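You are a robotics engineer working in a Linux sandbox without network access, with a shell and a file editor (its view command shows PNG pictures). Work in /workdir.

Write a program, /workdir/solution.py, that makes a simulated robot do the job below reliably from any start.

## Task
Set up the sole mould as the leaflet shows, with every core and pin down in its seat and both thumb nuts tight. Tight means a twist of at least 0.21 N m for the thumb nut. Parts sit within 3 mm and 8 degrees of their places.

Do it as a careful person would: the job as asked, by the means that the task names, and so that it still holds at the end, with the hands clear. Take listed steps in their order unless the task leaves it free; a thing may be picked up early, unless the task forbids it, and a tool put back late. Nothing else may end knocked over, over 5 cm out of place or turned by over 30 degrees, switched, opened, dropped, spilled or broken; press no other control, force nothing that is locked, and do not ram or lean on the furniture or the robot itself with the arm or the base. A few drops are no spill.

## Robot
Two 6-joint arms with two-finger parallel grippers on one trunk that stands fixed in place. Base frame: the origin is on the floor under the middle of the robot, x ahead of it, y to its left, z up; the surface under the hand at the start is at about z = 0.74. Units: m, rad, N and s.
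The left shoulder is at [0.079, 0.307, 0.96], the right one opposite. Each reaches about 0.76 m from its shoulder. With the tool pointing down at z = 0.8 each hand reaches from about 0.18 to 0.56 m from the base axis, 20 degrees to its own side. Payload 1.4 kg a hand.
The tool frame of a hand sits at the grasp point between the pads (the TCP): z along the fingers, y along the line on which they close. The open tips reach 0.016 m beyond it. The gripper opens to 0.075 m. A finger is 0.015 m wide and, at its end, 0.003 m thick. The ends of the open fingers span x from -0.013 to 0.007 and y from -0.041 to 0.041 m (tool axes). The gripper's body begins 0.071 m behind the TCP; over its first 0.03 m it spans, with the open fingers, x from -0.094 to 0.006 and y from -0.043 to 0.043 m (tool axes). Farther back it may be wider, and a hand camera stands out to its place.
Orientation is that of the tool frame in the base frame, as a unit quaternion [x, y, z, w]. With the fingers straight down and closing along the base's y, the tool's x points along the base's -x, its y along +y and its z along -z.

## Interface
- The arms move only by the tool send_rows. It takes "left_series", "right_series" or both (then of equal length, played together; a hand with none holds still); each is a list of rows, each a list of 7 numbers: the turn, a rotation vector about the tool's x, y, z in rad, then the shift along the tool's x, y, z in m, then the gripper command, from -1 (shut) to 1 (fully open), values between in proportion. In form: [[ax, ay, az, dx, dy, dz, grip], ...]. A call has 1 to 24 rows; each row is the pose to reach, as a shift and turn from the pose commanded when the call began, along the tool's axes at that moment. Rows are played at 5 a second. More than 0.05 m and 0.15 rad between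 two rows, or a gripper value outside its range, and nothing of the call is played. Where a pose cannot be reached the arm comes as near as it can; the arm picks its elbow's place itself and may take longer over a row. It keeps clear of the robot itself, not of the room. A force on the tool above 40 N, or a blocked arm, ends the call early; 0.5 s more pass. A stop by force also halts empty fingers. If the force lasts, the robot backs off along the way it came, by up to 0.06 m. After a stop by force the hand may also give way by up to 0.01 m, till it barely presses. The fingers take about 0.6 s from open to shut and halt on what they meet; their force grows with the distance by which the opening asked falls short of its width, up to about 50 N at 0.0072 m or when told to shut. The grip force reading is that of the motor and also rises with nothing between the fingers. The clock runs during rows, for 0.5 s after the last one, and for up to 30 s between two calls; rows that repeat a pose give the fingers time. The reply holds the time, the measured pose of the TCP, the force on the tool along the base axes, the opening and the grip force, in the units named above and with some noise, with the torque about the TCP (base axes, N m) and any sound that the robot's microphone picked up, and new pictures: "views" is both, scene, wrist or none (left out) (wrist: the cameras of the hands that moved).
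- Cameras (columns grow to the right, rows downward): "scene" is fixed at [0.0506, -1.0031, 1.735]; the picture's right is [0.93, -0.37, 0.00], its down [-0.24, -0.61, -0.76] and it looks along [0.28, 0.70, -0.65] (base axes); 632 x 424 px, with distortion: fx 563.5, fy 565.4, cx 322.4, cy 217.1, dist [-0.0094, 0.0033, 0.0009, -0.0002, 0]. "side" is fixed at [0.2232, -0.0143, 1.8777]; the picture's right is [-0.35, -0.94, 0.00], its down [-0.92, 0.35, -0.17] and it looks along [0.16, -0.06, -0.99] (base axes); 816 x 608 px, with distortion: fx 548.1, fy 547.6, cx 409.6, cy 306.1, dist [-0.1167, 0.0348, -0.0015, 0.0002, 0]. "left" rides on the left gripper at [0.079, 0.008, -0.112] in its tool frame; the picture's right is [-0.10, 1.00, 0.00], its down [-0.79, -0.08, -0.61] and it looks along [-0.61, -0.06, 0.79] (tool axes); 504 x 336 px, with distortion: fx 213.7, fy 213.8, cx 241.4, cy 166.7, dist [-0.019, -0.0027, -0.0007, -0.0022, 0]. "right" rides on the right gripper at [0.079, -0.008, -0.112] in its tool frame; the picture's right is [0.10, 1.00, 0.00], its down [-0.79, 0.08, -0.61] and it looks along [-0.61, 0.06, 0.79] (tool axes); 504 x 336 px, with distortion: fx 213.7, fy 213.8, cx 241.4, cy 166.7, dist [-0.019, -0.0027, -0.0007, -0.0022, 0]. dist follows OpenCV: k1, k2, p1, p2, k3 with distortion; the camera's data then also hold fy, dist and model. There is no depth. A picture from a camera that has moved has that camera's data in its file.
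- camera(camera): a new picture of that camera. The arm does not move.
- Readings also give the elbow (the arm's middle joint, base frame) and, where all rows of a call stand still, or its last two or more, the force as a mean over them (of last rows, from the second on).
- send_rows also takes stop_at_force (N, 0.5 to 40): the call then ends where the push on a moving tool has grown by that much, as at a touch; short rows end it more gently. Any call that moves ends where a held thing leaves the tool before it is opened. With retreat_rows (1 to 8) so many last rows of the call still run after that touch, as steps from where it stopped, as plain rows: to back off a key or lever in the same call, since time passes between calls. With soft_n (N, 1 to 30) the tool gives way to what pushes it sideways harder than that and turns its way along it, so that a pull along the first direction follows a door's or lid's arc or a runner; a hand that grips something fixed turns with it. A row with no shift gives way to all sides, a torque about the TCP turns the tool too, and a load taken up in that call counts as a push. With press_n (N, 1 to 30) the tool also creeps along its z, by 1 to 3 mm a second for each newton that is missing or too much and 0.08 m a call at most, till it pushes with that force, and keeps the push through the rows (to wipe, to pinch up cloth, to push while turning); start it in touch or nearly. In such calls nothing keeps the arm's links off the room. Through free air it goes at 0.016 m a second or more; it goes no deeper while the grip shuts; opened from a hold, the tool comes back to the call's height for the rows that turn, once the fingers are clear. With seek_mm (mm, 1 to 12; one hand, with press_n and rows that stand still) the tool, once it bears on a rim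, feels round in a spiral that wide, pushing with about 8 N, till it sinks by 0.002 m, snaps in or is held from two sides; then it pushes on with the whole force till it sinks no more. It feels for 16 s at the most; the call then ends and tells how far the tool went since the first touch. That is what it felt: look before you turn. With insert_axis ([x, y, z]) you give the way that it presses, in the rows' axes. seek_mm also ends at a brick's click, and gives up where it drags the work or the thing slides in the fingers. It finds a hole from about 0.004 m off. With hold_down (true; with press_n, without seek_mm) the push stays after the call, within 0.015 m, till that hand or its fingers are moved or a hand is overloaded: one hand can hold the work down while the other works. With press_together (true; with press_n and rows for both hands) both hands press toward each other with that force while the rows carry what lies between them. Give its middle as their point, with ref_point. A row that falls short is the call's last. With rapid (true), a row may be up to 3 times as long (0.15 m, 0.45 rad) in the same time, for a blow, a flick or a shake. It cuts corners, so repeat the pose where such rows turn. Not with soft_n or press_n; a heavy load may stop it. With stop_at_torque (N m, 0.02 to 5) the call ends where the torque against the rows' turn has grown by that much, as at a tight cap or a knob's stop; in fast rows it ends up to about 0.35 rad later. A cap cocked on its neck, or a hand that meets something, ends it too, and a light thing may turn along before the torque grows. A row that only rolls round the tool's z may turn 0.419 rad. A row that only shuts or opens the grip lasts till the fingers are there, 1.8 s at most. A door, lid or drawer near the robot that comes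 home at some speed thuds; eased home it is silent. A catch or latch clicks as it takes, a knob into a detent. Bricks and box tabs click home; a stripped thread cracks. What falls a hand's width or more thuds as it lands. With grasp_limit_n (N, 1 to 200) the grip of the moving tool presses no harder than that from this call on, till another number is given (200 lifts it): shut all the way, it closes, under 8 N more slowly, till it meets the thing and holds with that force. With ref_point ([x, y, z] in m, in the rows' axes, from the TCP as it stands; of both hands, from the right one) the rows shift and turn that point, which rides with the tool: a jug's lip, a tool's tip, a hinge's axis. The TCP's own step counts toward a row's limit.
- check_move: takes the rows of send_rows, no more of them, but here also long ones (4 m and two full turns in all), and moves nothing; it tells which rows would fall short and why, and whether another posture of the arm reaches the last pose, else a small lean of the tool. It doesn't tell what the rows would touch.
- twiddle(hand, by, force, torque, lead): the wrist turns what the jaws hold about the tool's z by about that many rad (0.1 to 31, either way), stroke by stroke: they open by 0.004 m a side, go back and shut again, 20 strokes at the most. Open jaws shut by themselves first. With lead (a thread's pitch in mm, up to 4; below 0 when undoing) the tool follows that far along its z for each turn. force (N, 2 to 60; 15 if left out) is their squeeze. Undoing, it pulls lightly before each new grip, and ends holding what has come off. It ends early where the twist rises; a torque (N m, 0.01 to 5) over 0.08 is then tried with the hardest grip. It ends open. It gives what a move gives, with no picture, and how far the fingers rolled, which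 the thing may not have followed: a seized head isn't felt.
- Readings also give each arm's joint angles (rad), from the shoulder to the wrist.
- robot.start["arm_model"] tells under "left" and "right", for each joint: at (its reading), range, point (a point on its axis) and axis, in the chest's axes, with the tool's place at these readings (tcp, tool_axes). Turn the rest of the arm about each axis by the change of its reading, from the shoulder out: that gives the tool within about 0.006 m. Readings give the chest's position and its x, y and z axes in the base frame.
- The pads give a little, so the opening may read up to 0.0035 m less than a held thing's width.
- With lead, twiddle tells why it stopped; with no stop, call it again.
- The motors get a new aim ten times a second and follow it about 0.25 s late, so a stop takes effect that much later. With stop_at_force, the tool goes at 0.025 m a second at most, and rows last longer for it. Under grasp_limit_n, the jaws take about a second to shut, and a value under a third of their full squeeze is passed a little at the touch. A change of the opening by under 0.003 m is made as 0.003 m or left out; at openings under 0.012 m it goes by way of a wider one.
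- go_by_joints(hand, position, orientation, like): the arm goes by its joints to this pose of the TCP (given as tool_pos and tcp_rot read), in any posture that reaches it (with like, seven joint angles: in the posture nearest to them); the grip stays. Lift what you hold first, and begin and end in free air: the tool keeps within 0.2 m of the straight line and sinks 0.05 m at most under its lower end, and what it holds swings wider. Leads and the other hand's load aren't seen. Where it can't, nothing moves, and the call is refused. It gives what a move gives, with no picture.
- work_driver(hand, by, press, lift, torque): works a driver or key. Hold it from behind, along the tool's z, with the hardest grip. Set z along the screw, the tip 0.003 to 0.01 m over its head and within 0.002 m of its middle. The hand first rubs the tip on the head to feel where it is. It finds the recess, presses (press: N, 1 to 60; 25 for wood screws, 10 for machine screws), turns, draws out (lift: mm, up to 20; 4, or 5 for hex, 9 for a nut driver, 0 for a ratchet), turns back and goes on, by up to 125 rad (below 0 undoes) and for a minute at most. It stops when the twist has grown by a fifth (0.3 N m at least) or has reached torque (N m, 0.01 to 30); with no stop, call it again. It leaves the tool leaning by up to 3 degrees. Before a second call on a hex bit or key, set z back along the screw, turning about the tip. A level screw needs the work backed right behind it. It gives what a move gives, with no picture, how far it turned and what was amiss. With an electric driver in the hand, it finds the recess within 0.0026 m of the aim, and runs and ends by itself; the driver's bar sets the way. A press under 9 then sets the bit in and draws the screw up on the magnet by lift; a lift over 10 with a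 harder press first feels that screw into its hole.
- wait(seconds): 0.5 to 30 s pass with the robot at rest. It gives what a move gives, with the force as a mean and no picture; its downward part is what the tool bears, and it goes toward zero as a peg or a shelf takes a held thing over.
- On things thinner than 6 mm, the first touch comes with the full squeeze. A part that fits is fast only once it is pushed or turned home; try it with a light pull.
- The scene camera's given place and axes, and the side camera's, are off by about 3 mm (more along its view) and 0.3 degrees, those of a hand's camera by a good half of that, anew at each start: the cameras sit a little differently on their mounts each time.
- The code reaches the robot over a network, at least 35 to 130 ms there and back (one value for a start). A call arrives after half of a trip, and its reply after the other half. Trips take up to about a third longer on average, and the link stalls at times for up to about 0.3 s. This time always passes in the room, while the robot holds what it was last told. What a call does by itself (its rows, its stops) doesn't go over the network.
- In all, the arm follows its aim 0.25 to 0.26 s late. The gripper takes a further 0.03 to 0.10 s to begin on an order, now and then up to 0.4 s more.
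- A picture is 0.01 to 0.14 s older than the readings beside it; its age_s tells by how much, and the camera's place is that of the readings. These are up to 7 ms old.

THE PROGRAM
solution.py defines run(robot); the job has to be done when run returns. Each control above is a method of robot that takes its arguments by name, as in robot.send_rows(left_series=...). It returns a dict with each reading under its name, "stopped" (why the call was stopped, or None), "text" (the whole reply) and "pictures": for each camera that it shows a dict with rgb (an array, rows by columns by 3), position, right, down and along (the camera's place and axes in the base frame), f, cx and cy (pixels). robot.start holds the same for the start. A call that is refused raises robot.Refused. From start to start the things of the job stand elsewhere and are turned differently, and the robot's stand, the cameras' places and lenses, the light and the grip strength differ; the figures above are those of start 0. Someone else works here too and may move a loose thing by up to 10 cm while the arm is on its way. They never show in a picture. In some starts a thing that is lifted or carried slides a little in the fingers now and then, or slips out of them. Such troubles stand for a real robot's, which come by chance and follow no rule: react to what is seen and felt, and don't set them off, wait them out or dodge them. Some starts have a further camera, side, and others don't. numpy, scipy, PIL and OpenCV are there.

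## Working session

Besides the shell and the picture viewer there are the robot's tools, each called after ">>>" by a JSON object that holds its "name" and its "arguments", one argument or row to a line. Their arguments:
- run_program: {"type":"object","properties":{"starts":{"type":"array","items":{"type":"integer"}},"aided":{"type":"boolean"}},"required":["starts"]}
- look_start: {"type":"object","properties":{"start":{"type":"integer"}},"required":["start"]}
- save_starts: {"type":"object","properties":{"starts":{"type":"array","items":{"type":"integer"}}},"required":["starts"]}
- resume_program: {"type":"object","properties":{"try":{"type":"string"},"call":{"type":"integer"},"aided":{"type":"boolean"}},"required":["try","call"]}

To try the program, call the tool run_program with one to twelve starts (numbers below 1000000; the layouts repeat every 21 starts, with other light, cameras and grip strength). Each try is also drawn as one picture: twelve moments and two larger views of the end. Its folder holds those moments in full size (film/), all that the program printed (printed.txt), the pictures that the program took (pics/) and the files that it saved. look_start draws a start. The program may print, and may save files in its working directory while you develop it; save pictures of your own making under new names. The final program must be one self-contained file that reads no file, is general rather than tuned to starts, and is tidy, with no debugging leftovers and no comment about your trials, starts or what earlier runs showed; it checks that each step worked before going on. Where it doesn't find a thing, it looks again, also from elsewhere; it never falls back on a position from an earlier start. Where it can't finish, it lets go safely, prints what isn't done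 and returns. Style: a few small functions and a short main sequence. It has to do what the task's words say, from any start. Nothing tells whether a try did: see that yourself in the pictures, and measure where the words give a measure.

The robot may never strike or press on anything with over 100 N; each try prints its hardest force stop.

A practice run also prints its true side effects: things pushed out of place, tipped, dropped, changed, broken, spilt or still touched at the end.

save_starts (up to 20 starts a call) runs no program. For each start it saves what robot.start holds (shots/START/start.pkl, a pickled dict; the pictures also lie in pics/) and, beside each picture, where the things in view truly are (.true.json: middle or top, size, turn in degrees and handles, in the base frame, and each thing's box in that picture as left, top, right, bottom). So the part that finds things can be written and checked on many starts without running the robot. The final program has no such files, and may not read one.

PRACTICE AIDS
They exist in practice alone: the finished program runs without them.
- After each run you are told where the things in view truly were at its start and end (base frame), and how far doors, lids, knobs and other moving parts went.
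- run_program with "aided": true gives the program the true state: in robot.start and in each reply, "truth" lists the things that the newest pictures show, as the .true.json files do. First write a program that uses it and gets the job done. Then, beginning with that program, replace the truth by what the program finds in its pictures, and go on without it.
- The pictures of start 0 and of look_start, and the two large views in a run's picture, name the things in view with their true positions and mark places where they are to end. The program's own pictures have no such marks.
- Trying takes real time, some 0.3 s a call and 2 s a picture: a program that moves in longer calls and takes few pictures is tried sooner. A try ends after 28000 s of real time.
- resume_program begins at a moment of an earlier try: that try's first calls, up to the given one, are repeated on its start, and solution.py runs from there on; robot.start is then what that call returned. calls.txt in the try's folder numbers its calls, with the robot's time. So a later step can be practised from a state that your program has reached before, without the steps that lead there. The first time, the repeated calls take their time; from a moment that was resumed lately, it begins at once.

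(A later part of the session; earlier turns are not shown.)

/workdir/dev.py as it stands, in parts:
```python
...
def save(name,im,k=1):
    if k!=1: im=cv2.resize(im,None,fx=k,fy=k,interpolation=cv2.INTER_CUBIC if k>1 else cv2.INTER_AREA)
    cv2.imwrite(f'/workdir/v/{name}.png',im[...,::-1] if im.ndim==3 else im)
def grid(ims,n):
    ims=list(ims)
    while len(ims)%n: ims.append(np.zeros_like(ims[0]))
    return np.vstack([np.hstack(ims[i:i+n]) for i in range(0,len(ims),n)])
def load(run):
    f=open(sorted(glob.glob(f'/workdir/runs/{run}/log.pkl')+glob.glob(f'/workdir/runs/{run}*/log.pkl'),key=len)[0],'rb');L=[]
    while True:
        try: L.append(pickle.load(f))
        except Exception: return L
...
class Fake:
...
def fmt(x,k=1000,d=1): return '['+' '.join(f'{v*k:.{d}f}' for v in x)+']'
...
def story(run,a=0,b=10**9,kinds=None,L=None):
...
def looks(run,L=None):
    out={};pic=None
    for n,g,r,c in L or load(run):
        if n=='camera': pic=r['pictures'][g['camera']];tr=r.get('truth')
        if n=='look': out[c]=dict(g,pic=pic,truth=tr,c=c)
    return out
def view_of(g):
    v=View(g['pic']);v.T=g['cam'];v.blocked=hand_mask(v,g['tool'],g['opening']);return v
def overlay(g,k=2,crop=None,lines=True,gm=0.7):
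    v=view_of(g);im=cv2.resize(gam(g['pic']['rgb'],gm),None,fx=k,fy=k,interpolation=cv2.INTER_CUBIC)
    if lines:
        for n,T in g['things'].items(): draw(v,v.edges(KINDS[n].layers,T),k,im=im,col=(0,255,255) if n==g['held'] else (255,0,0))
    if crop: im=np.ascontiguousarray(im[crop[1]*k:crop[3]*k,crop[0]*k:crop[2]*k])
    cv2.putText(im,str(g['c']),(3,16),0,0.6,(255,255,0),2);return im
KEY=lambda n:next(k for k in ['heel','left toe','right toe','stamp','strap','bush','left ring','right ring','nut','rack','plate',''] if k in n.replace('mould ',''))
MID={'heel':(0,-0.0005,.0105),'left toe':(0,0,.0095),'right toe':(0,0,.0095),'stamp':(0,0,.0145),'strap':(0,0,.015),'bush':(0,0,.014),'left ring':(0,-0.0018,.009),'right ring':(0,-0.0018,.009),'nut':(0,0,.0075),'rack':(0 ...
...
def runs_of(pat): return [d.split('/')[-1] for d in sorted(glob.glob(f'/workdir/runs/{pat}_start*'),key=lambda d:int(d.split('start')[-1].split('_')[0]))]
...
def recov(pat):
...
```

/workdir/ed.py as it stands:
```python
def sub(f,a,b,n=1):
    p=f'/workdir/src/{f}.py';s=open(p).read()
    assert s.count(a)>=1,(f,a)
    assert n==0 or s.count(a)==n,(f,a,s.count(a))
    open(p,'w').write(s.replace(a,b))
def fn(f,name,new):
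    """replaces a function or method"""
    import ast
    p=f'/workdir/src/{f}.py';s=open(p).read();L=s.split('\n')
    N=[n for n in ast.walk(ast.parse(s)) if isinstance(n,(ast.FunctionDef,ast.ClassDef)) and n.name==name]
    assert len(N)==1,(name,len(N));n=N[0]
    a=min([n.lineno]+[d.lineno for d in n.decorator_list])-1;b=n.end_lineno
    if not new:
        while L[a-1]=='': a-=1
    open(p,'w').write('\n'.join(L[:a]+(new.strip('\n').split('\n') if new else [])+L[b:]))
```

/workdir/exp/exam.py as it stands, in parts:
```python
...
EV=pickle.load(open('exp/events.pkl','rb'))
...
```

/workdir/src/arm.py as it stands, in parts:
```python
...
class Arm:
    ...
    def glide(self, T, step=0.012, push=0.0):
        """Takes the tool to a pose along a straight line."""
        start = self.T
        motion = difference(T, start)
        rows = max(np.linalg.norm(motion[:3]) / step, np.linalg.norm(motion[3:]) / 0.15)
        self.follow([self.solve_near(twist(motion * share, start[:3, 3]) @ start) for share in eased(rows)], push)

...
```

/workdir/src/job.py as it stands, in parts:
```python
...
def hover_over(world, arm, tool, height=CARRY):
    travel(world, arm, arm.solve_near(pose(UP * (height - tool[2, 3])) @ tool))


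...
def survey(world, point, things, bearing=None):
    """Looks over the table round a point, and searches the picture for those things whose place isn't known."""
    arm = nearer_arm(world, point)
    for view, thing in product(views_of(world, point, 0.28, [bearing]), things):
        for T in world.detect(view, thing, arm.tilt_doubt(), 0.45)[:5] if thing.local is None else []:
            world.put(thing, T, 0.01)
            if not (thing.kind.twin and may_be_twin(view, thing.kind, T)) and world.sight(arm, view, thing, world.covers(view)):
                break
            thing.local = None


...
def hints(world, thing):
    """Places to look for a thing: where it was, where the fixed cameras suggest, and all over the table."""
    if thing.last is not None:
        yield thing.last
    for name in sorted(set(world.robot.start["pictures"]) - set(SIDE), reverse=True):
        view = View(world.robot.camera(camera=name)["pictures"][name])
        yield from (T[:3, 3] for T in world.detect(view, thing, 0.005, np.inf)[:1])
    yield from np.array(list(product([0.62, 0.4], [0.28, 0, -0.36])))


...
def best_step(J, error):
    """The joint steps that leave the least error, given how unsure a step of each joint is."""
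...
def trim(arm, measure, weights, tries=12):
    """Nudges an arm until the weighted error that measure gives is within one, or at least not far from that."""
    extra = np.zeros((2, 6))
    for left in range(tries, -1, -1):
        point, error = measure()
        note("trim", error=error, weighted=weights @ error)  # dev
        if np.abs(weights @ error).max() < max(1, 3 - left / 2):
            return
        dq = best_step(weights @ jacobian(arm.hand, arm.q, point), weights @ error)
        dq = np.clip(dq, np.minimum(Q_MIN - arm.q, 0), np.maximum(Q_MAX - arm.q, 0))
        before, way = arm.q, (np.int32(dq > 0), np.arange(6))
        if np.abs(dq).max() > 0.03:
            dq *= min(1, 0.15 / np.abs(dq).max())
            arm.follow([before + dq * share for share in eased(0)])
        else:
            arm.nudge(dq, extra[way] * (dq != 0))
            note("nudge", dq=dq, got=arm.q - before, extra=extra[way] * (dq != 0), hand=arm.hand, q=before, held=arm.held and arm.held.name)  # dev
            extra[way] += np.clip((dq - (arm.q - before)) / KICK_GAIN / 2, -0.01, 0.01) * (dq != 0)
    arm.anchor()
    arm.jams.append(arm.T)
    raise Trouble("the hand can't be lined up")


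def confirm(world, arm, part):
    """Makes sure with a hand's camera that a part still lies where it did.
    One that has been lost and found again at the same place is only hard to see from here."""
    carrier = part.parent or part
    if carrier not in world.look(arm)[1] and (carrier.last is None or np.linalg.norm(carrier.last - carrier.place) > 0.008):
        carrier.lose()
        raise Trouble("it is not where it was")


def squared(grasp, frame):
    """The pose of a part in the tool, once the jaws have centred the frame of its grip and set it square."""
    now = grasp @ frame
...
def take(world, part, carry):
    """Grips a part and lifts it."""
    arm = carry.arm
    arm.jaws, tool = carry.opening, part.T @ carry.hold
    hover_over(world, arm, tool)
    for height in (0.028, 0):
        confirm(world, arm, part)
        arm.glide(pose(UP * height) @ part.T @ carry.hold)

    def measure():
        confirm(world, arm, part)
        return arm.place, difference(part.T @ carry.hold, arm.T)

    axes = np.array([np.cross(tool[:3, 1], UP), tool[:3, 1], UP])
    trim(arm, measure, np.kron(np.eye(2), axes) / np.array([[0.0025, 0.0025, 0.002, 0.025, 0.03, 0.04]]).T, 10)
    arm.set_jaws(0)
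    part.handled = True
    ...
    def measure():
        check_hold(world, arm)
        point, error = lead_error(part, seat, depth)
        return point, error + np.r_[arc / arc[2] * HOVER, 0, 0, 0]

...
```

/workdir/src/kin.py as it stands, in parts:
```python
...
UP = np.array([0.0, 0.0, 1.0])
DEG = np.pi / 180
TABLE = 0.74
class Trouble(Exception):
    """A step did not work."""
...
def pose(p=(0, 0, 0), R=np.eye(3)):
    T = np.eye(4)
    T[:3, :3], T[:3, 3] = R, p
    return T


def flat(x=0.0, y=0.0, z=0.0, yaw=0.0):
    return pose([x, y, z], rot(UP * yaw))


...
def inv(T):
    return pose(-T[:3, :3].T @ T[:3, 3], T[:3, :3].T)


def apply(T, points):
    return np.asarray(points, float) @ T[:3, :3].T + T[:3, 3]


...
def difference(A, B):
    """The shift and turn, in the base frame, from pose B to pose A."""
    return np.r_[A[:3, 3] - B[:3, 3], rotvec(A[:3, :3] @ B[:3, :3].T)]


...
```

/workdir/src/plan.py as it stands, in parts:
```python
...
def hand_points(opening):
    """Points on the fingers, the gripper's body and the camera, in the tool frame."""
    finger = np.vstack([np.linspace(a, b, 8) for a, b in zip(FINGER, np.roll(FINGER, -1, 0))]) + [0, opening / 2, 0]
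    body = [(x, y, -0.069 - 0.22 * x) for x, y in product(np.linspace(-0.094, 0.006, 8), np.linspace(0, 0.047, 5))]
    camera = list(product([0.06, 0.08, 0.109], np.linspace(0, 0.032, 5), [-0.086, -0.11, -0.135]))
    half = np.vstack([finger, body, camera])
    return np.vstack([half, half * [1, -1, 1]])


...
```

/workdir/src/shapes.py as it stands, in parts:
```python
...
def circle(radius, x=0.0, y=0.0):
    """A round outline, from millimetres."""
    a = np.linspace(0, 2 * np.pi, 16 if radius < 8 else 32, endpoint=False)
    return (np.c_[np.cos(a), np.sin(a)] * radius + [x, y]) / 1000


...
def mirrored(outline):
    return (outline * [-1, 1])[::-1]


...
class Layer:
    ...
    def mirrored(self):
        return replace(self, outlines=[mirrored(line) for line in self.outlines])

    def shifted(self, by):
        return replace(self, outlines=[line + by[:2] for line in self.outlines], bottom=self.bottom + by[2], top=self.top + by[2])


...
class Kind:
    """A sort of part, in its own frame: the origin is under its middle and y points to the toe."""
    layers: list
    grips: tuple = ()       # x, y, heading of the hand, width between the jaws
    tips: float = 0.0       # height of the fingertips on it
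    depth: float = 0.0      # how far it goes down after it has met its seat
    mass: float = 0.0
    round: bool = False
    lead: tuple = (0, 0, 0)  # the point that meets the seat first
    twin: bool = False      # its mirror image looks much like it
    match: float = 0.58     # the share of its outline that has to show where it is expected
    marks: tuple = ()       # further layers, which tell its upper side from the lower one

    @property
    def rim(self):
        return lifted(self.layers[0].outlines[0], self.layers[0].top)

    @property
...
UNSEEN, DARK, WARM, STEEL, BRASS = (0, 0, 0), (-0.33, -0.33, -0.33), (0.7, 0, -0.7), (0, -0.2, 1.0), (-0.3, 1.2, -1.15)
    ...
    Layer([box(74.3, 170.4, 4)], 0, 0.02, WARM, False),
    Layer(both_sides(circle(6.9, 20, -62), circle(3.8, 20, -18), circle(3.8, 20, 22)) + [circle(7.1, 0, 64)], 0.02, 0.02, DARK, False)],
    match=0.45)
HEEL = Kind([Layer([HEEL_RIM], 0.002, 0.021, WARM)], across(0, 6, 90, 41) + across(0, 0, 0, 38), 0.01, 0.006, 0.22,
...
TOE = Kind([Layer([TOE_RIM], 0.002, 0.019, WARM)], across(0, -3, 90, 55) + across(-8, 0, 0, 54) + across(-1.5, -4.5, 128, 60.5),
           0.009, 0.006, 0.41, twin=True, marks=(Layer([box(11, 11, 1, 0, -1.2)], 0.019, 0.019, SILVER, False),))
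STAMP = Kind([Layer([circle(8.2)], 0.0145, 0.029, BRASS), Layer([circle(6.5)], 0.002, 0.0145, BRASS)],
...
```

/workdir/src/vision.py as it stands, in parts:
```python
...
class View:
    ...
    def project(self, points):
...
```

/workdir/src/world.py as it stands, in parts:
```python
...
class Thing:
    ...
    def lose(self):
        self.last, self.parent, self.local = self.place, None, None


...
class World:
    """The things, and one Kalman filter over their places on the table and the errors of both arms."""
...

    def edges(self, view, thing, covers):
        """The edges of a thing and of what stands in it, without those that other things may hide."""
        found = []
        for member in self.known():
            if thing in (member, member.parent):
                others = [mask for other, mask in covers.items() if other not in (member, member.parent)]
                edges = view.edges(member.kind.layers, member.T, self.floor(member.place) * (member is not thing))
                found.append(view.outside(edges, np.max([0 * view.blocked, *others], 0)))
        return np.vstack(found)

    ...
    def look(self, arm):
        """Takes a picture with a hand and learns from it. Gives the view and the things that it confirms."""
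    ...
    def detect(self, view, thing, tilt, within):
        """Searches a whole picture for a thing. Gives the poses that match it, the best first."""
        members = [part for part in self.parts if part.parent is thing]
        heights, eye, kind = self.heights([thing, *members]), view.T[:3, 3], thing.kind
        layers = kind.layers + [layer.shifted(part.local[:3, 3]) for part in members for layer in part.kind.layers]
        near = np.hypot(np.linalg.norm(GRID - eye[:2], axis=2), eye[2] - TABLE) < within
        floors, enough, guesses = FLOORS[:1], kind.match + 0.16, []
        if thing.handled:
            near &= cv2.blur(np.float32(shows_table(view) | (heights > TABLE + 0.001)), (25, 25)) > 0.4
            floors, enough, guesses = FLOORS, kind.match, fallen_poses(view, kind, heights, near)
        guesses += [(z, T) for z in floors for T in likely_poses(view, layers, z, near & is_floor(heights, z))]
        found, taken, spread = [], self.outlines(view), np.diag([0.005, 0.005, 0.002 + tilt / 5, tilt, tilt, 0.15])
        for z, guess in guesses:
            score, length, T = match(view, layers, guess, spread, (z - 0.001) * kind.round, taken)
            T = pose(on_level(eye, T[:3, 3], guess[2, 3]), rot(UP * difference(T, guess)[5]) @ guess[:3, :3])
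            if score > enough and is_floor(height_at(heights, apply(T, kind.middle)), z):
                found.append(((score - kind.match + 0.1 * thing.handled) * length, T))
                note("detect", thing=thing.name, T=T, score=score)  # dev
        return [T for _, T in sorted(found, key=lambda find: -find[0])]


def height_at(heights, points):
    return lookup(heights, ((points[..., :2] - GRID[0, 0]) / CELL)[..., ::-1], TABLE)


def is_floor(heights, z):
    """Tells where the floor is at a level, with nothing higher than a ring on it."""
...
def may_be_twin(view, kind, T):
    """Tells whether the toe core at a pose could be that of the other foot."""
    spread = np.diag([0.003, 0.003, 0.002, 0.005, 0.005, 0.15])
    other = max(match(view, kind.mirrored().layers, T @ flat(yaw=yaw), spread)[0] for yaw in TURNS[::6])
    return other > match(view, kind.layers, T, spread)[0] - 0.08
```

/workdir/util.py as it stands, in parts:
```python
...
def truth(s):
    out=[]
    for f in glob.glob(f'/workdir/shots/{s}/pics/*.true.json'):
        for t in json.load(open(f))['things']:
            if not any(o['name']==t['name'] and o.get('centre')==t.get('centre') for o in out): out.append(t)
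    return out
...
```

```bash
cd /workdir; cat util.py; python3 - <<'E'
exec(open('dev.py').read())
R=[]
for s in sorted(int(d.split('/')[-1]) for d in glob.glob('shots/*')):
    tr=truth(s)
    d=[np.hypot(o['centre'][0]-0.06,abs(o['centre'][1])-0.3) for o in tr if 'nut' in o['name']]
    R.append((s%21,s,round(max(d),3) if d else 0))
for k in range(21): print(k,[r[1:] for r in R if r[0]==k])
E
```

```text
import json,pickle,glob,numpy as np
def truth(s):
    out=[]
    for f in glob.glob(f'/workdir/shots/{s}/pics/*.true.json'):
        for t in json.load(open(f))['things']:
            if not any(o['name']==t['name'] and o.get('centre')==t.get('centre') for o in out): out.append(t)
    return out
def start(s): return pickle.load(open(f'/workdir/shots/{s}/start.pkl','rb'))
0 [(0, np.float64(0.726)), (21, np.float64(0.726)), (63, np.float64(0.726))]
1 [(1, np.float64(0.732)), (22, np.float64(0.732)), (64, np.float64(0.732))]
2 [(2, np.float64(0.66)), (23, np.float64(0.66)), (65, np.float64(0.66))]
3 [(3, np.float64(0.701)), (24, np.float64(0.701)), (66, np.float64(0.701))]
4 [(4, np.float64(0.611)), (25, np.float64(0.611)), (67, np.float64(0.611))]
5 [(5, np.float64(0.715)), (26, np.float64(0.715)), (68, np.float64(0.715))]
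6 [(6, np.float64(0.632)), (27, np.float64(0.632)), (69, np.float64(0.632))]
7 [(7, np.float64(0.67)), (28, np.float64(0.67)), (70, np.float64(0.67))]
8 [(8, np.float64(0.687)), (29, np.float64(0.687)), (71, np.float64(0.687))]
9 [(9, np.float64(0.693)), (30, np.float64(0.693))]
10 [(10, np.float64(0.702)), (31, np.float64(0.702)), (52, np.float64(0.702))]
11 [(11, np.float64(0.668)), (32, np.float64(0.668)), (53, np.float64(0.668))]
12 [(12, np.float64(0.625)), (33, np.float64(0.625)), (54, np.float64(0.625))]
13 [(13, np.float64(0.675)), (34, np.float64(0.675)), (55, np.float64(0.675))]
14 [(14, np.float64(0.721)), (35, np.float64(0.721)), (56, np.float64(0.721))]
15 [(15, np.float64(0.687)), (36, np.float64(0.687)), (57, np.float64(0.687))]
16 [(16, np.float64(0.68)), (37, np.float64(0.68)), (58, np.float64(0.68))]
17 [(17, np.float64(0.635)), (38, np.float64(0.635)), (59, np.float64(0.635))]
18 [(18, np.float64(0.64)), (39, np.float64(0.64)), (60, np.float64(0.64))]
19 [(19, np.float64(0.697)), (61, np.float64(0.697))]
20 [(20, np.float64(0.663)), (62, np.float64(0.663))]
```

```bash
cd /workdir; cat exp/events.py exp/exam.py; python3 - <<'E'
exec(open('dev.py').read())
X=[]
for run in runs_of('019')+runs_of('017'):
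    if run=='019_start50': continue
    for n,g,r,c in load(run):
        if n=='nudge': X.append(np.abs(g['extra']).max())
X=np.array(X);print(len(X),np.percentile(X,[50,90,97,99,99.8,100]))
E
```

```text
"""collects the views of each examine into exp/events.pkl"""
exec(open('dev.py').read())
EV=pickle.load(open('exp/events.pkl','rb')) if os.path.exists('exp/events.pkl') else []
for p in sys.argv[1:]:
    for run in runs_of(p):
        L=load(run);LK=looks('',L);seen=set()
        for n,g,r,c in L:
            if n=='option' and c not in seen and len(seen)<12:
                seen.add(c);cs=[k for k in LK if k<=c][-3:]
                if not LK[c]['truth']: continue
                M=LK[c]['things']['plate']@inv(flat(0.579,-0.05,TABLE,-np.pi/2))
                tr=[dict(o,centre=apply(M,o['centre'])) for k in cs for o in LK[k]['truth'] if 'centre' in o and KEY(o['name'])==KEY(g['thing'])]
                EV.append(dict(run=run,c=c,name=g['thing'],looks=[LK[k] for k in cs],truth=tr,start=L[0][2]))
pickle.dump(EV,open('exp/events.pkl','wb'));print(len(EV))
"""replays examine on the recorded views"""
exec(open('dev.py').read())
EV=pickle.load(open('exp/events.pkl','rb'))
def world_at(e):
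    w=World(Fake(e['start']));g=e['looks'][-1]
    for t in w.things: t.parent,t.local=None,g['things'].get(t.name)
    part=next(t for t in w.parts if t.name==e['name']);part.handled=True;part.last=np.zeros(3);return w,part
def replay(i):
    global views_of,note
    e=EV[i];w,part=world_at(e);V=[view_of(g) for g in e['looks']];V=[v for i,v in enumerate(V) if all(np.abs(difference(v.T,u.T)).max()>0.04 for u in V[:i])];views_of=lambda *a:V;O=[]
    def note(n,**k):
        if n=='option': O.append(k)
    t=time.time();spot=examine(w,part,None,[s for s in (part.hole,w.seats[w.parts.index(part)]) if s and s.known]);part.local=spot and spot.T
    out=f"{i} {e['run']} {e['c']} {KEY(e['name'])} "
    def near(T): 
        p=apply(T,MID[KEY(part.name)]);o=min(e['truth'],key=lambda o:np.linalg.norm(o['centre']-p),default=None)
        return (np.linalg.norm(o['centre']-p)*1000,o['tilt']) if o else (999,0)
    if part.known:
        d,tl=near(part.T);mine=np.arccos(np.clip(part.T[2,2],-1,1))/DEG;s,fr=next((o['scores'],o['free']) for o in O if np.allclose(o['T'],part.T,atol=1e-6))
        out+=f"{'ok ' if d<7 and abs(tl-mine)<15 else 'BAD'} d{d:.0f} t{mine:.0f}/{tl} {np.median(s):.2f}{' FREE'*(fr>0)}"
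    else: out+='NONE'
    return out+f" false {max([np.median(o['scores']) for o in O if near(o['T'])[0]>20],default=-9):.2f} {time.time()-t:.0f}s"
def main(sel):
    from multiprocessing import Pool
    cv2.setNumThreads(1)
    for r in Pool(2).imap(replay,[i for i,e in enumerate(EV) if any(s in e['name'] or s==str(i) for s in sel)]): print(r,flush=True)
if __name__=='__main__': main(sys.argv[1:])
1209 [0.     0.01   0.02   0.0298 0.0352 0.04  ]
```

```bash
cd /workdir; python3 - <<'E'
exec(open('ed.py').read())
sub('plan','body = [(x, y, -0.069 - 0.22 * x) for','body = [(x, y, -0.069 - 0.22 * x * (y < 0.04)) for')
sub('shapes','    twin: bool = False      # its mirror image looks much like it','    twins: tuple = ()       # the turns, in degrees, at which its mirror image looks much like it')
sub('shapes','twin=True','twins=(0, 90, 180, 270)')
sub('shapes','''0.02, 0.02, DARK, False)],
    match=0.45)''','''0.02, 0.02, DARK, False)],
    twins=(180,), match=0.45)''')
sub('world','''    def edges(self, view, thing, covers):''','''    def members(self, thing):
        return [part for part in self.parts if part.parent is thing]

    def layers(self, thing):
        """The layers of a thing and of what stands in it."""
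        return thing.kind.layers + [layer.shifted(part.local[:3, 3]) for part in self.members(thing) for layer in part.kind.layers]

    def edges(self, view, thing, covers):''')
sub('world','''        members = [part for part in self.parts if part.parent is thing]
        heights, eye, kind = self.heights([thing, *members]), view.T[:3, 3], thing.kind
        layers = kind.layers + [layer.shifted(part.local[:3, 3]) for part in members for layer in part.kind.layers]
''','''        heights, eye, kind, layers = self.heights([thing, *self.members(thing)]), view.T[:3, 3], thing.kind, self.layers(thing)
''')
fn('world','may_be_twin','')
sub('world','''        return [T for _, T in sorted(found, key=lambda find: -find[0])]
''','''        return [T for _, T in sorted(found, key=lambda find: -find[0])]

    def twin_odds(self, view, thing):
        """How well a picture shows the other foot's toe core or the rack turned round, compared with the thing as noted."""
        layers, spread = self.layers(thing), np.diag([0.004, 0.004, 0.002, 0.005, 0.005, 0.15])
        twins = [match(view, [layer.mirrored() for layer in layers], thing.T @ flat(yaw=turn * DEG), spread)[0] for turn in thing.kind.twins]
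        return max(twins) / max(match(view, layers, thing.T, spread)[0], 0.1) if twins else 0
''')
sub('job','if not (thing.kind.twin and may_be_twin(view, thing.kind, T)) and world.sight','if world.twin_odds(view, thing) < 0.91 and world.sight')
E
cat > exp/rival.py <<'E'
exec(open('dev.py').read())
def world_of(L,g):
    w=World(Fake(L[0][2]))
    for t in w.things:
        T=g['things'].get(t.name)
        if t.hole and T is not None and 'pin rack' in g['things'] and abs(T[2,3]-0.746)<1e-6: continue
        t.parent,t.local=None,T
    return w
for run in runs_of(sys.argv[1]):
    L=load(run);LK=looks(run,L);out={}
    ev=[(n,g,c) for n,g,r,c in L if n in('plan','took','trouble')]
    for (n,g,c),(_,_,c2) in list(zip(ev,ev[1:]))[:40]:
        if n=='plan' and KEY(g['thing']) in('stamp','strap','bush','left toe','right toe'):
            for k in [k for k in LK if c<k<c2][:3]:
                w=world_of(L,LK[k]);t=next(p for p in w.parts if p.name==g['thing']);t=t.parent or t
                out.setdefault(KEY(t.name).split()[-1],[]).append(w.twin_odds(view_of(LK[k]),t))
    print(run,{k:np.round(np.percentile(v,[0,50,100]),2).tolist() for k,v in out.items()})
E
python3 exp/rival.py 019 & python3 exp/rival.py 017; wait; python3 exp/events.py 018 019
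```

```text
017_start18 {'toe': [0.66, 0.76, 0.91], 'rack': [0.5, 0.59, 0.72]}
017_start20 {'toe': [0.67, 0.75, 0.86], 'rack': [0.49, 0.58, 0.7], 'bush': [0.0, 0.0, 0.0]}
017_start21 {'toe': [0.69, 0.73, 0.85], 'rack': [0.41, 0.57, 0.77]}
017_start23 {'toe': [0.69, 0.81, 0.85], 'rack': [0.51, 0.59, 0.7]}
017_start24 {'toe': [0.64, 0.73, 0.85], 'rack': [0.45, 0.57, 0.72]}
017_start25 {'toe': [0.7, 0.75, 0.82], 'rack': [0.46, 0.57, 0.73]}
017_start26 {'toe': [0.67, 0.68, 0.82], 'rack': [0.49, 0.6, 0.83], 'stamp': [0.0, 0.0, 0.0]}
017_start27 {'toe': [0.68, 0.79, 0.85], 'rack': [0.51, 0.57, 0.72]}
017_start28 {'toe': [0.67, 0.75, 0.87], 'rack': [0.46, 0.58, 0.81]}
017_start30 {'toe': [0.65, 0.72, 0.8], 'rack': [0.46, 0.57, 0.76]}
017_start34 {'toe': [0.65, 0.75, 0.86], 'rack': [0.47, 0.61, 0.81]}
017_start35 {'toe': [0.65, 0.77, 0.92], 'rack': [0.48, 0.61, 0.77]}
019_start40 {'toe': [0.67, 0.75, 0.81], 'rack': [0.48, 0.61, 0.79]}
019_start41 {'toe': [0.66, 0.7, 0.83]}
019_start42 {'toe': [0.65, 0.71, 0.87], 'rack': [0.45, 0.58, 0.76]}
019_start43 {'toe': [0.67, 0.73, 0.79], 'rack': [0.44, 0.55, 0.72]}
019_start44 {'toe': [0.71, 0.82, 0.86], 'rack': [0.51, 0.57, 0.79]}
019_start45 {'toe': [0.66, 0.82, 0.86], 'rack': [0.5, 0.59, 0.7]}
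019_start46 {'toe': [0.63, 0.8, 1.74], 'rack': [0.51, 0.61, 0.77]}
019_start47 {'toe': [0.68, 0.76, 0.83], 'rack': [0.5, 0.58, 0.78]}
019_start48 {'toe': [0.71, 0.8, 0.83], 'rack': [0.48, 0.58, 0.7]}
019_start49 {'toe': [0.64, 0.76, 0.84], 'rack': [0.47, 0.58, 0.76]}
019_start50 {'toe': [0.67, 0.77, 0.87], 'rack': [0.91, 1.29, 2.14]}
019_start51 {'toe': [0.66, 0.71, 0.82], 'rack': [0.51, 0.58, 0.79]}
173
```

```bash
cd /workdir; python3 - <<'E'
exec(open('ed.py').read())
fn('job','confirm','''
def confirm(world, arm, part):
    """Makes sure with a hand's camera that a part still lies where it did.
    One that has been lost and found again at the same place is only hard to see from here."""
    carrier, (view, seen) = part.parent or part, world.look(arm)
    found_again = carrier.last is not None and np.linalg.norm(carrier.last - carrier.place) < 0.008
    mistaken = not carrier.handled and world.twin_odds(view, carrier) > 1.05
    if mistaken or not (carrier in seen or found_again):
        carrier.lose()
        raise Trouble("it is not where it was")
''')
sub('job','''    def measure():
        confirm(world, arm, part)
        return arm.place, difference(part.T @ carry.hold, arm.T)
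''','''    def measure():
        confirm(world, arm, part)
        if np.linalg.norm(difference(part.T @ carry.hold, tool)[:3]) > 0.01:
            arm.jams.append(arm.T)
            raise Trouble("it has moved")
        return arm.place, difference(part.T @ carry.hold, arm.T)
''')
sub('job','''    arm.jaws, tool = carry.opening, part.T @ carry.hold
    hover_over(world, arm, tool)
    for height in (0.028, 0):
        confirm(world, arm, part)
        arm.glide(pose(UP * height) @ part.T @ carry.hold)
''','''    arm.jaws = carry.opening
    hover_over(world, arm, part.T @ carry.hold)
    for height in (0.028, 0):
        confirm(world, arm, part)
        tool = part.T @ carry.hold
        arm.glide(pose(UP * height) @ tool)
''')
sub('job','''            return
        dq = best_step(''','''            return
        if np.abs(extra).max() > 0.04:
            break
        dq = best_step(''')
E
python3 - <<'E'
exec(open('exp/exam.py').read().replace("if __name__=='__main__'","if 0"))
for i,e in enumerate(EV):
    if e['run'] in ('018_start8','018_start31','019_start41','019_start46','018_start6','018_start17') and (KEY(e['name']) in('strap','right ring','right toe')): print(i,e['run'],e['c'],e['name'],end=' | ')
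E
```

```text
78 018_start8 314 left strap pin of the left sole | 79 018_start8 322 left strap pin of the left sole | 80 018_start8 330 left strap pin of the left sole | 81 018_start8 337 left strap pin of the left sole | 82 018_start8 344 left strap pin of the left sole | 83 018_start8 351 left strap pin of the left sole | 84 018_start8 357 left strap pin of the left sole | 101 018_start17 306 left strap pin of the left sole | 102 018_start17 352 right strap pin of the left sole | 103 018_start17 359 right strap pin of the left sole | 104 018_start17 365 right strap pin of the left sole | 106 018_start17 451 right ring | 107 018_start17 459 right ring | 108 018_start17 467 right ring | 137 018_start31 287 left strap pin of the left sole | 138 018_start31 293 left strap pin of the left sole | 139 018_start31 304 left strap pin of the left sole | 140 018_start31 374 right strap pin of the left sole | 141 018_start31 382 right strap pin of the left sole | 142 018_start31 387 right strap pin of the left sole | 143 018_start31 394 right strap pin of the left sole | 144 018_start31 400 right strap pin of the left sole | 145 019_start41 178 right toe core | 146 019_start41 186 right toe core | 147 019_start41 193 right toe core | 148 019_start41 200 right toe core | 149 019_start41 206 right toe core | 150 019_start41 213 right toe core | 156 019_start46 160 right toe core | 157 019_start46 168 right toe core | 158 019_start46 199 right toe core | 159 019_start46 224 right toe core | 160 019_start46 249 right toe core | 161 019_start46 275 right toe core | 162 019_start46 299 right toe core | 163 019_start46 325 right toe core | 
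```

```bash
cd /workdir; python3 - <<'E'
exec(open('dev.py').read())
ims=[]
for run,a,key,at in (('018_start8',308,'strap',(0.448,-0.381)),('018_start8',521,'right ring',(0.554,-0.136)),('018_start31',367,'strap',(0.575,0.011))):
    LK=looks(run);cs=[c for c in LK if c>a][:3]
    for c in cs:
        g=LK[c];im=overlay(g,1,lines=False);M=g['things']['plate']@inv(flat(0.579,-0.05,TABLE,-np.pi/2))
        for o in g['truth']:
            if 'centre' in o and KEY(o['name'])==key and np.hypot(*np.subtract(o['centre'][:2],at))<0.01:
                u=view_of(g).project(apply(M,o['centre']));cv2.circle(im,tuple(np.int32(u).tolist()),30,(255,0,0),1);print(c,o['centre'],o['tilt'])
        ims.append(im)
save('a',grid(ims,3))
recov('019_start46')
E
```

```text
523 [0.554, -0.136, 0.796] 8
525 [0.554, -0.136, 0.796] 8
527 [0.554, -0.136, 0.796] 8
370 [0.575, 0.011, 0.787] 0
372 [0.575, 0.011, 0.787] 0
374 [0.575, 0.011, 0.787] 0
019_start46 |27 plan l25F|35 too|49 low|58 plan l1|66 too|75 plan r1F|84 too|106 low|111 plan l42F|120 too|136 low|141 plan l13|149 too|154 it slipped out o|160 FOUND  t90/90 [-0 -1 0]|160 plan l115|162 not where it was|168 FOUND  t90/90 [0 -1 0]|168 plan l115|184 too|199 FOUND  t90/90 [1 0 0]|199 plan r-47|208 too|224 FOUND  t180/180 [-1 1 -1]|224 plan r-179|233 too|249 FOUND  t180/180 [-0 0 -1]|249 plan l146|259 too|275 FOUND  t90/90 [1 -0 0]|275 plan l91|284 too|299 FOUND  t90/90 [0 -1 0]|299 plan l53|309 too|325 FOUND  t0/0 [0 1 -0]|325 plan r1|335 too|344 plan r34F|352 too|364 low|372 plan r31F|380 too|412 low|417 plan r19F|425 too|435 low|440 plan r40F|448 too|462 low|467 plan r34F|475 too|487 low|492 plan r25F|506 too|518 low|523 plan r25F|531 too|543 low|548 plan r25F|558 too|574 low|579 plan l28F|592 too|606 low|611 plan r28F|620 too|653 low|658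 plan l34F|667 too|679 low|827 plan l37F|837 too|849 low|891 it doesn't sit i|905 FOUND  t0/0 [0 -0 -0]|905 plan r1F|915 too|925 low
```

View /workdir/v/a.png

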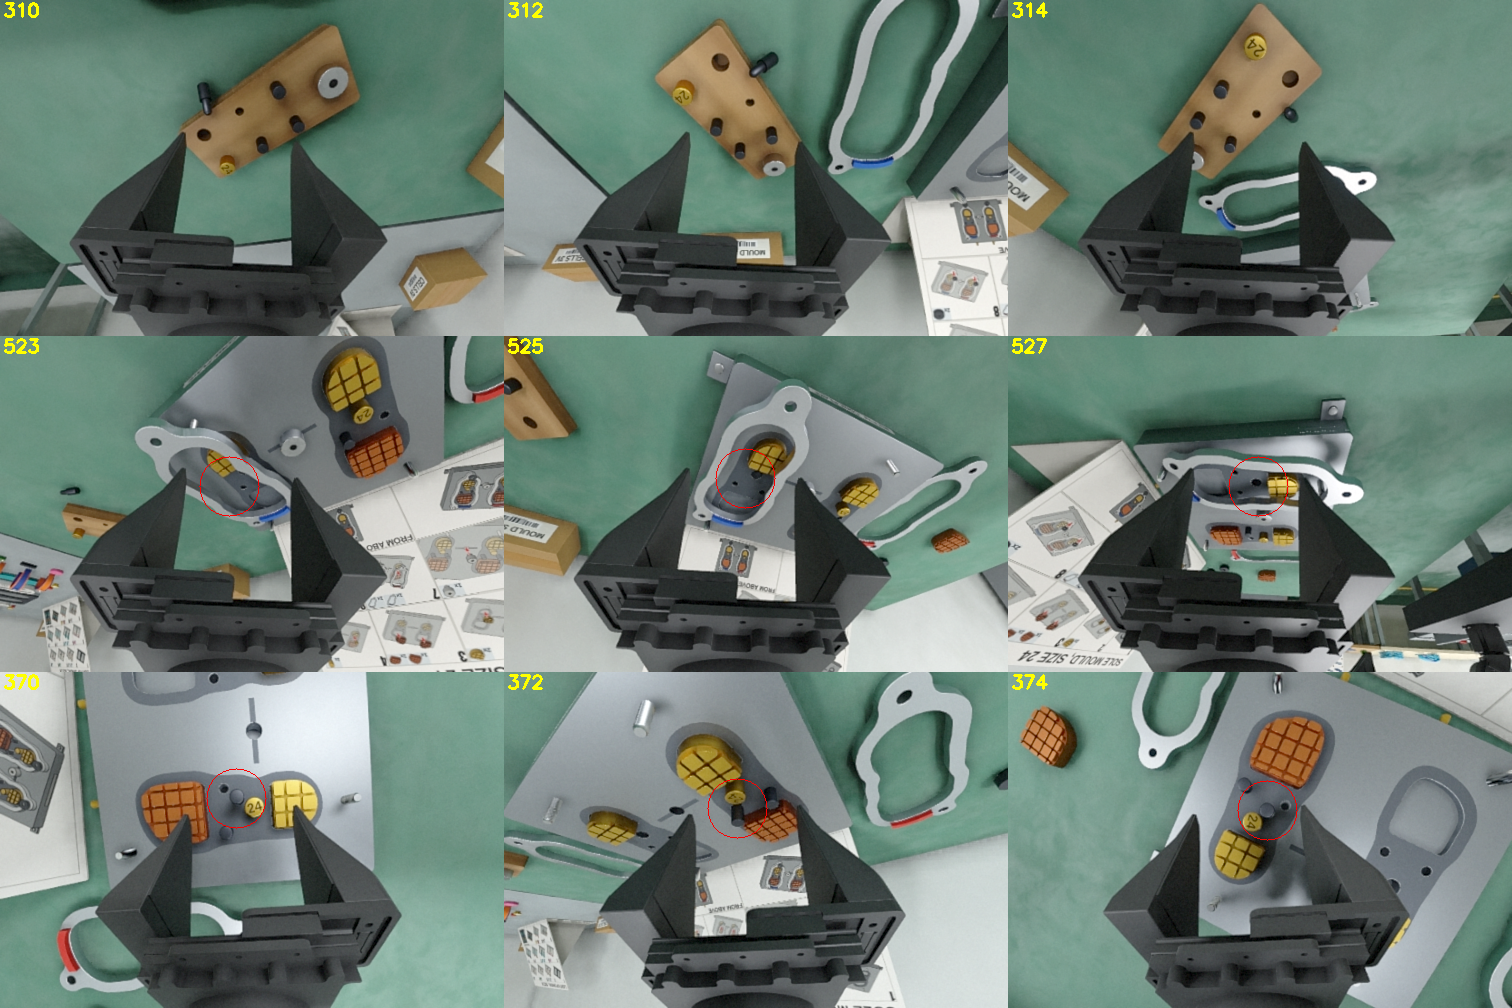

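```bash
cd /workdir; ls runs | sed 's/_start.*//' | sort | uniq -c | tr '\n' ' '; cat > exp/slips.py <<'E'
exec(open('dev.py').read())
for pat in sys.argv[1:]:
  for run in runs_of(pat):
    try: L=load(run)
    except Exception: continue
    held=None;st=None
    for i,(n,g,r,c) in enumerate(L):
        if n=='took': held=(g['thing'],c,st)
        if n=='state': st=g['tool'][:3,3]
        if r and n!='start' and 'left the tool' in (r.get('stopped') or '') and held:
            nx=next((g2['tool'][:3,3] for n2,g2,_,_ in L[i:] if n2=='state'),None)
            tr=[o for n2,g2,r2,c2 in L[i:] if c2<c+16 and r2 and r2.get('truth') for o in r2['truth'] if 'centre' in o and KEY(o['name'])==KEY(held[0])]
            o=min(tr,key=lambda o:np.linalg.norm(o['centre'][:2]-nx[:2])-0.1*(o['tilt']>5),default=None)
            print(run,KEY(held[0]),'+%d'%(c-held[1]),'from',fmt(held[2],1000,0),'at',fmt(nx,1000,0),o and (o['centre'],o['tilt']))
E
python3 exp/slips.py 008 009 010 011 012 013 014 015 017 019
```

```text
      1 003       1 004       3 005       2 006       2 007       3 008       3 009       6 010      12 011      12 012       4 013       8 014       6 015       6 016      12 017       8 018      12 019       1 mock0       1 mock2       1 mock8 010_start0 right toe +3 from [561 323 766] at [559 324 859] ([0.557, 0.32, 0.749], 0)
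010_start0 bush +3 from [610 -455 780] at [610 -454 848] ([0.69, -0.532, 0.753], 90)
010_start0 nut +154 from [694 249 761] at [490 -121 813] ([0.477, -0.119, 0.791], 0)
010_start4 right toe +3 from [570 298 766] at [575 298 851] ([0.582, 0.289, 0.749], 0)
010_start4 nut +149 from [663 341 759] at [494 -113 811] ([0.477, -0.119, 0.791], 0)
010_start6 nut +99 from [664 395 759] at [492 -137 809] ([0.437, -0.12, 0.754], 90)
010_start6 nut +107 from [664 395 759] at [495 -131 809] ([0.437, -0.12, 0.754], 90)
010_start6 nut +115 from [664 395 759] at [496 -129 810] ([0.437, -0.12, 0.754], 90)
010_start6 nut +123 from [664 395 759] at [497 -128 810] ([0.437, -0.12, 0.754], 90)
010_start10 heel +3 from [443 227 766] at [440 228 853] ([0.488, 0.231, 0.767], 2)
010_start14 nut +97 from [670 315 759] at [470 -2 810] ([0.477, 0.019, 0.791], 0)
011_start0 heel +4 from [389 300 764] at [402 119 859] ([0.437, 0.159, 0.757], 24)
011_start0 left toe +1 from [561 407 765] at [575 406 806] ([0.575, 0.396, 0.749], 0)
011_start0 nut +594 from [663 231 768] at [471 24 814] ([0.286, 0.136, 0.747], 0)
011_start0 nut +1 from [679 255 761] at [682 254 786] ([0.688, 0.243, 0.747], 0)
011_start0 nut +156 from [282 141 760] at [489 -119 814] ([0.477, -0.119, 0.794], 0)
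011_start0 nut +166 from [282 141 760] at [492 -106 808] ([0.477, -0.119, 0.794], 0)
011_start1 nut +221 from [635 280 761] at [480 -1 810] ([0.477, 0.019, 0.791], 0)
011_start1 nut +233 from [635 280 761] at [491 6 812] ([0.477, 0.019, 0.791], 0)
011_start1 nut +243 from [635 280 761] at [489 3 811] ([0.477, 0.019, 0.791], 0)
011_start1 nut +262 from [635 280 761] at [492 12 812] ([0.477, 0.019, 0.791], 0)
011_start1 nut +277 from [635 280 761] at [470 -3 808] ([0.477, 0.019, 0.791], 0)
011_start1 nut +290 from [635 280 761] at [489 2 810] ([0.477, 0.019, 0.791], 0)
011_start1 nut +300 from [635 280 761] at [493 7 810] ([0.477, 0.019, 0.791], 0)
011_start1 nut +312 from [635 280 761] at [483 0 807] ([0.477, 0.019, 0.791], 0)
011_start1 nut +328 from [635 280 761] at [471 -4 805] ([0.477, 0.019, 0.791], 0)
011_start1 nut +338 from [635 280 761] at [489 2 809] ([0.477, 0.019, 0.791], 0)
011_start1 nut +348 from [635 280 761] at [479 3 808] ([0.477, 0.019, 0.791], 0)
011_start1 nut +360 from [635 280 761] at [496 11 809] ([0.477, 0.019, 0.791], 0)
011_start3 nut +159 from [681 285 760] at [458 3 808] ([0.477, 0.019, 0.791], 0)
011_start4 strap +6 from [550 -416 780] at [587 -92 813] ([0.587, -0.099, 0.773], 0)
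011_start4 nut +244 from [668 266 769] at [494 19 809] ([0.477, 0.019, 0.791], 0)
011_start4 nut +256 from [668 266 769] at [469 2 810] ([0.477, 0.019, 0.791], 0)
011_start4 nut +138 from [662 340 761] at [493 -112 810] ([0.477, -0.119, 0.791], 0)
011_start5 nut +116 from [678 355 760] at [487 -130 813] ([0.477, -0.119, 0.791], 0)
011_start5 nut +124 from [678 355 760] at [487 -128 810] ([0.477, -0.119, 0.791], 0)
011_start5 nut +132 from [678 355 760] at [486 -134 810] ([0.477, -0.119, 0.791], 0)
011_start5 nut +140 from [678 355 760] at [488 -126 813] ([0.477, -0.119, 0.791], 0)
011_start5 nut +148 from [678 355 760] at [489 -112 810] ([0.477, -0.119, 0.791], 0)
011_start5 nut +156 from [678 355 760] at [489 -109 810] ([0.477, -0.119, 0.791], 0)
011_start5 nut +164 from [678 355 760] at [489 -112 810] ([0.477, -0.119, 0.791], 0)
011_start5 nut +172 from [678 355 760] at [484 -135 809] ([0.477, -0.119, 0.791], 0)
011_start5 nut +180 from [678 355 760] at [490 -117 810] ([0.477, -0.119, 0.791], 0)
011_start5 nut +190 from [678 355 760] at [487 -126 813] ([0.477, -0.119, 0.791], 0)
011_start5 nut +198 from [678 355 760] at [490 -118 810] ([0.477, -0.119, 0.791], 0)
011_start5 nut +206 from [678 355 760] at [491 -117 810] ([0.477, -0.119, 0.791], 0)
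011_start5 nut +216 from [678 355 760] at [489 -110 810] ([0.477, -0.119, 0.791], 0)
011_start5 nut +226 from [678 355 760] at [490 -117 810] ([0.477, -0.119, 0.791], 0)
011_start6 nut +105 from [698 296 759] at [495 -136 809] ([0.477, -0.119, 0.791], 0)
011_start7 left toe +1 from [549 399 764] at [567 403 810] ([0.554, 0.397, 0.773], 0)
011_start7 right toe +1 from [355 4 767] at [370 17 807] ([0.358, 0.005, 0.749], 0)
011_start9 bush +1 from [579 -465 780] at [581 -465 807] ([0.584, -0.468, 0.76], 0)
011_start9 nut +144 from [696 336 761] at [464 6 809] ([0.477, 0.019, 0.791], 0)
011_start10 nut +123 from [679 371 761] at [476 7 808] ([0.477, 0.019, 0.791], 0)
011_start10 nut +137 from [679 371 761] at [483 8 810] ([0.477, 0.019, 0.791], 0)
011_start10 nut +147 from [679 371 761] at [482 8 810] ([0.477, 0.019, 0.791], 0)
011_start10 nut +162 from [679 371 761] at [487 12 810] ([0.477, 0.019, 0.791], 0)
011_start12 nut +130 from [657 320 761] at [471 2 806] ([0.477, 0.019, 0.791], 0)
011_start12 nut +140 from [657 320 761] at [485 -2 810] ([0.477, 0.019, 0.791], 0)
011_start12 nut +155 from [657 320 761] at [480 -2 808] ([0.477, 0.019, 0.791], 0)
011_start12 nut +177 from [657 320 761] at [474 -2 808] ([0.477, 0.019, 0.791], 0)
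011_start12 nut +192 from [657 320 761] at [479 -2 809] ([0.477, 0.019, 0.791], 0)
011_start12 nut +203 from [657 320 761] at [492 2 809] ([0.477, 0.019, 0.791], 0)
011_start12 nut +212 from [657 320 761] at [494 4 809] ([0.477, 0.019, 0.791], 0)
011_start12 nut +225 from [657 320 761] at [493 3 809] ([0.477, 0.019, 0.791], 0)
011_start12 nut +324 from [684 259 758] at [462 -131 811] ([0.477, -0.119, 0.791], 0)
011_start12 nut +338 from [684 259 758] at [498 -110 810] ([0.477, -0.119, 0.791], 0)
012_start0 nut +144 from [667 277 759] at [481 -131 806] ([0.477, -0.119, 0.791], 0)
012_start1 left ring +3 from [504 199 759] at [517 195 856] ([0.511, 0.174, 0.84], 1)
012_start3 nut +110 from [652 339 760] at [487 -130 808] ([0.477, -0.119, 0.791], 0)
012_start4 nut +136 from [664 340 759] at [492 -118 810] ([0.477, -0.119, 0.791], 0)
012_start9 stamp +1 from [475 -390 780] at [478 -392 806] ([0.48, -0.396, 0.761], 0)
012_start9 nut +139 from [693 341 760] at [464 6 805] ([0.477, 0.019, 0.791], 0)
012_start9 nut +140 from [693 341 760] at [464 7 804] ([0.477, 0.019, 0.791], 0)
012_start9 nut +112 from [646 267 760] at [493 -118 806] ([0.477, -0.119, 0.791], 0)
012_start13 bush +3 from [569 -399 781] at [571 -399 852] ([0.585, -0.413, 0.773], 90)
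014_start6 nut +3 from [697 298 759] at [695 298 839] ([0.734, 0.374, 0.747], 180)
017_start20 bush +4 from [596 -475 779] at [619 -278 853] ([0.628, -0.425, 0.754], 180)
017_start24 nut +146 from [634 331 760] at [486 -133 807] ([0.477, -0.119, 0.791], 0)
017_start26 heel +3 from [400 63 766] at [405 67 857] ([0.377, 0.086, 0.754], 169)
017_start26 stamp +4 from [371 -418 778] at [495 -328 864] ([0.399, -0.328, 0.749], 90)
017_start28 nut +112 from [641 332 760] at [497 -120 806] ([0.477, -0.119, 0.791], 0)
019_start41 right toe +4 from [559 336 763] at [490 128 861] ([0.624, 0.184, 0.759], 25)
019_start45 heel +3 from [364 373 765] at [376 374 842] ([0.327, 0.353, 0.751], 179)
019_start46 right toe +3 from [569 301 763] at [580 302 869] ([0.596, 0.285, 0.768], 90)
019_start48 nut +118 from [695 297 758] at [496 -133 805] ([0.477, -0.119, 0.791], 0)
```

```bash
cd /workdir; python3 - <<'E'
exec(open('exp/exam.py').read().replace("if __name__=='__main__'","if 0"))
L=load('019_start41')
story('',178,187,'detect option',L)
ims=[cv2.resize(r['pictures'][g['camera']]['rgb'],(760,560)) for n,g,r,c in L if n=='camera' and g['camera'] in('side','scene') and c>100]
save('a',grid(ims,2))
E
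```

```text
178 option thing=right toe core T=[631.3 -118.4 766.0] yaw -90 tilt 0.0 spot=plate scores=[-580.0 -580.0 -580.0] lengths=[0.0 0.0 0.0] free=0
186 option thing=right toe core T=[631.4 -118.4 766.0] yaw -90 tilt 0.0 spot=plate scores=[-580.0 -580.0 -580.0] lengths=[0.0 0.0 0.0] free=0
```

View /workdir/v/a.png

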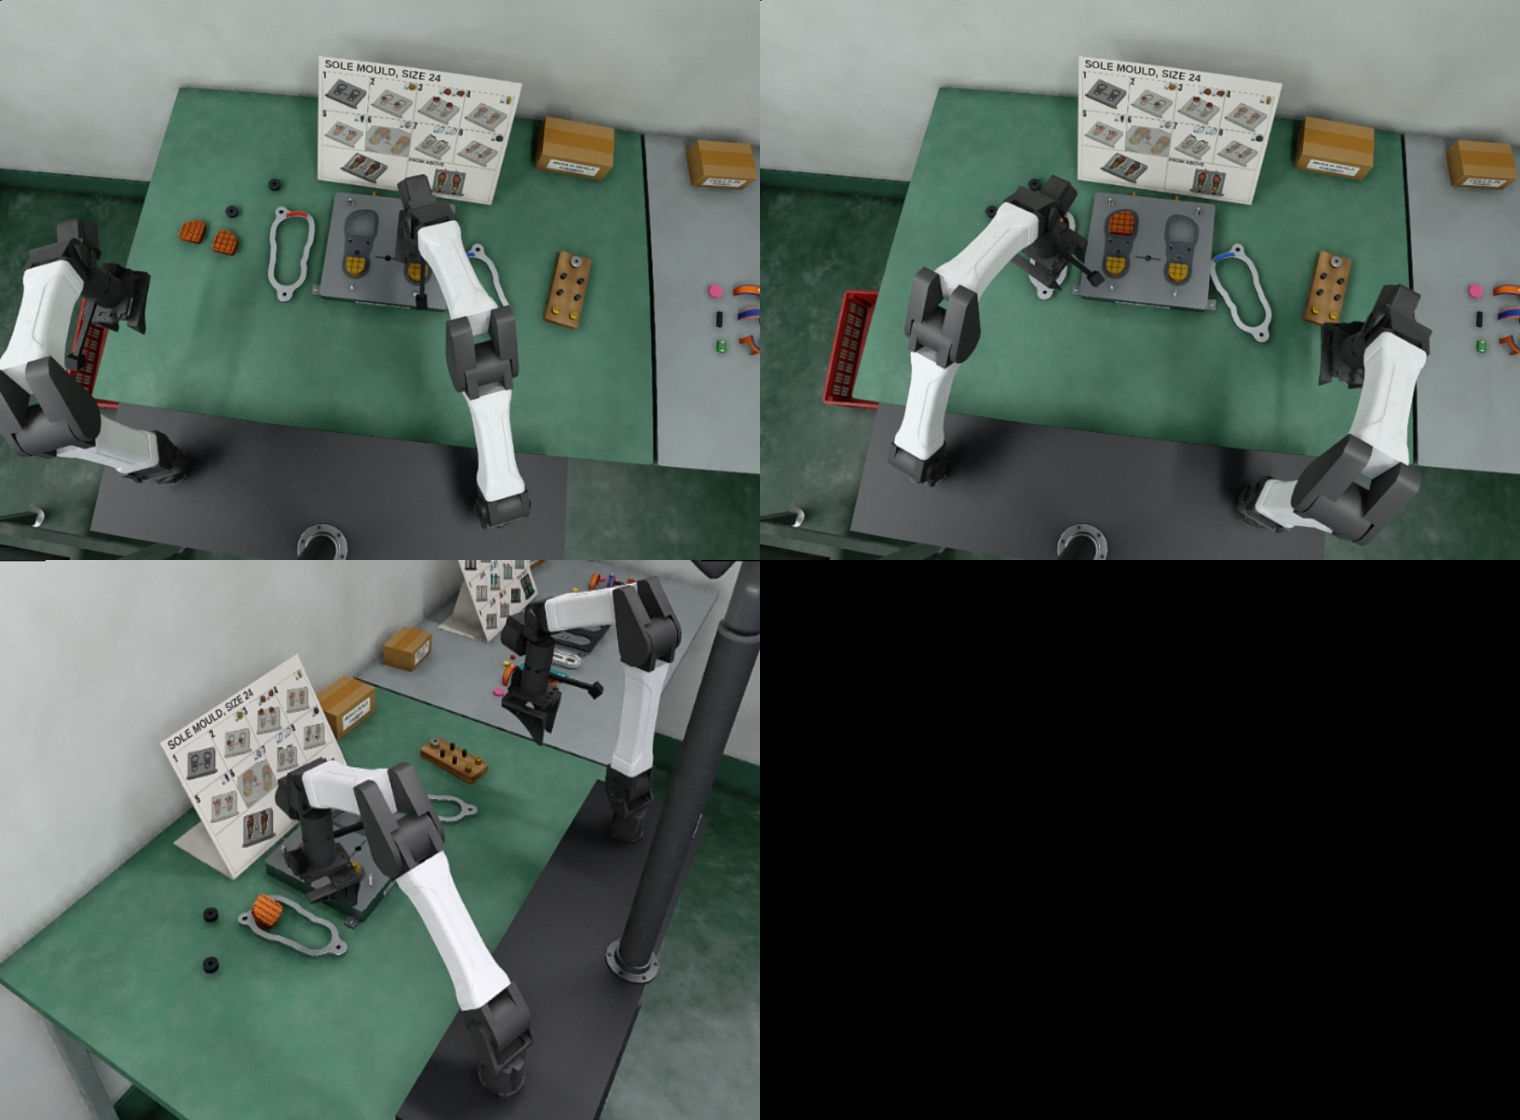

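```bash
cd /workdir; time OMP_NUM_THREADS=1 python3 exp/exam.py "" > exp/base.txt; awk '{print $5}' exp/base.txt | sort | uniq -c
```

```text
Still running in the background as job /tmp/bash_jobs.1000/857860aeebfc (pid 8542).
```

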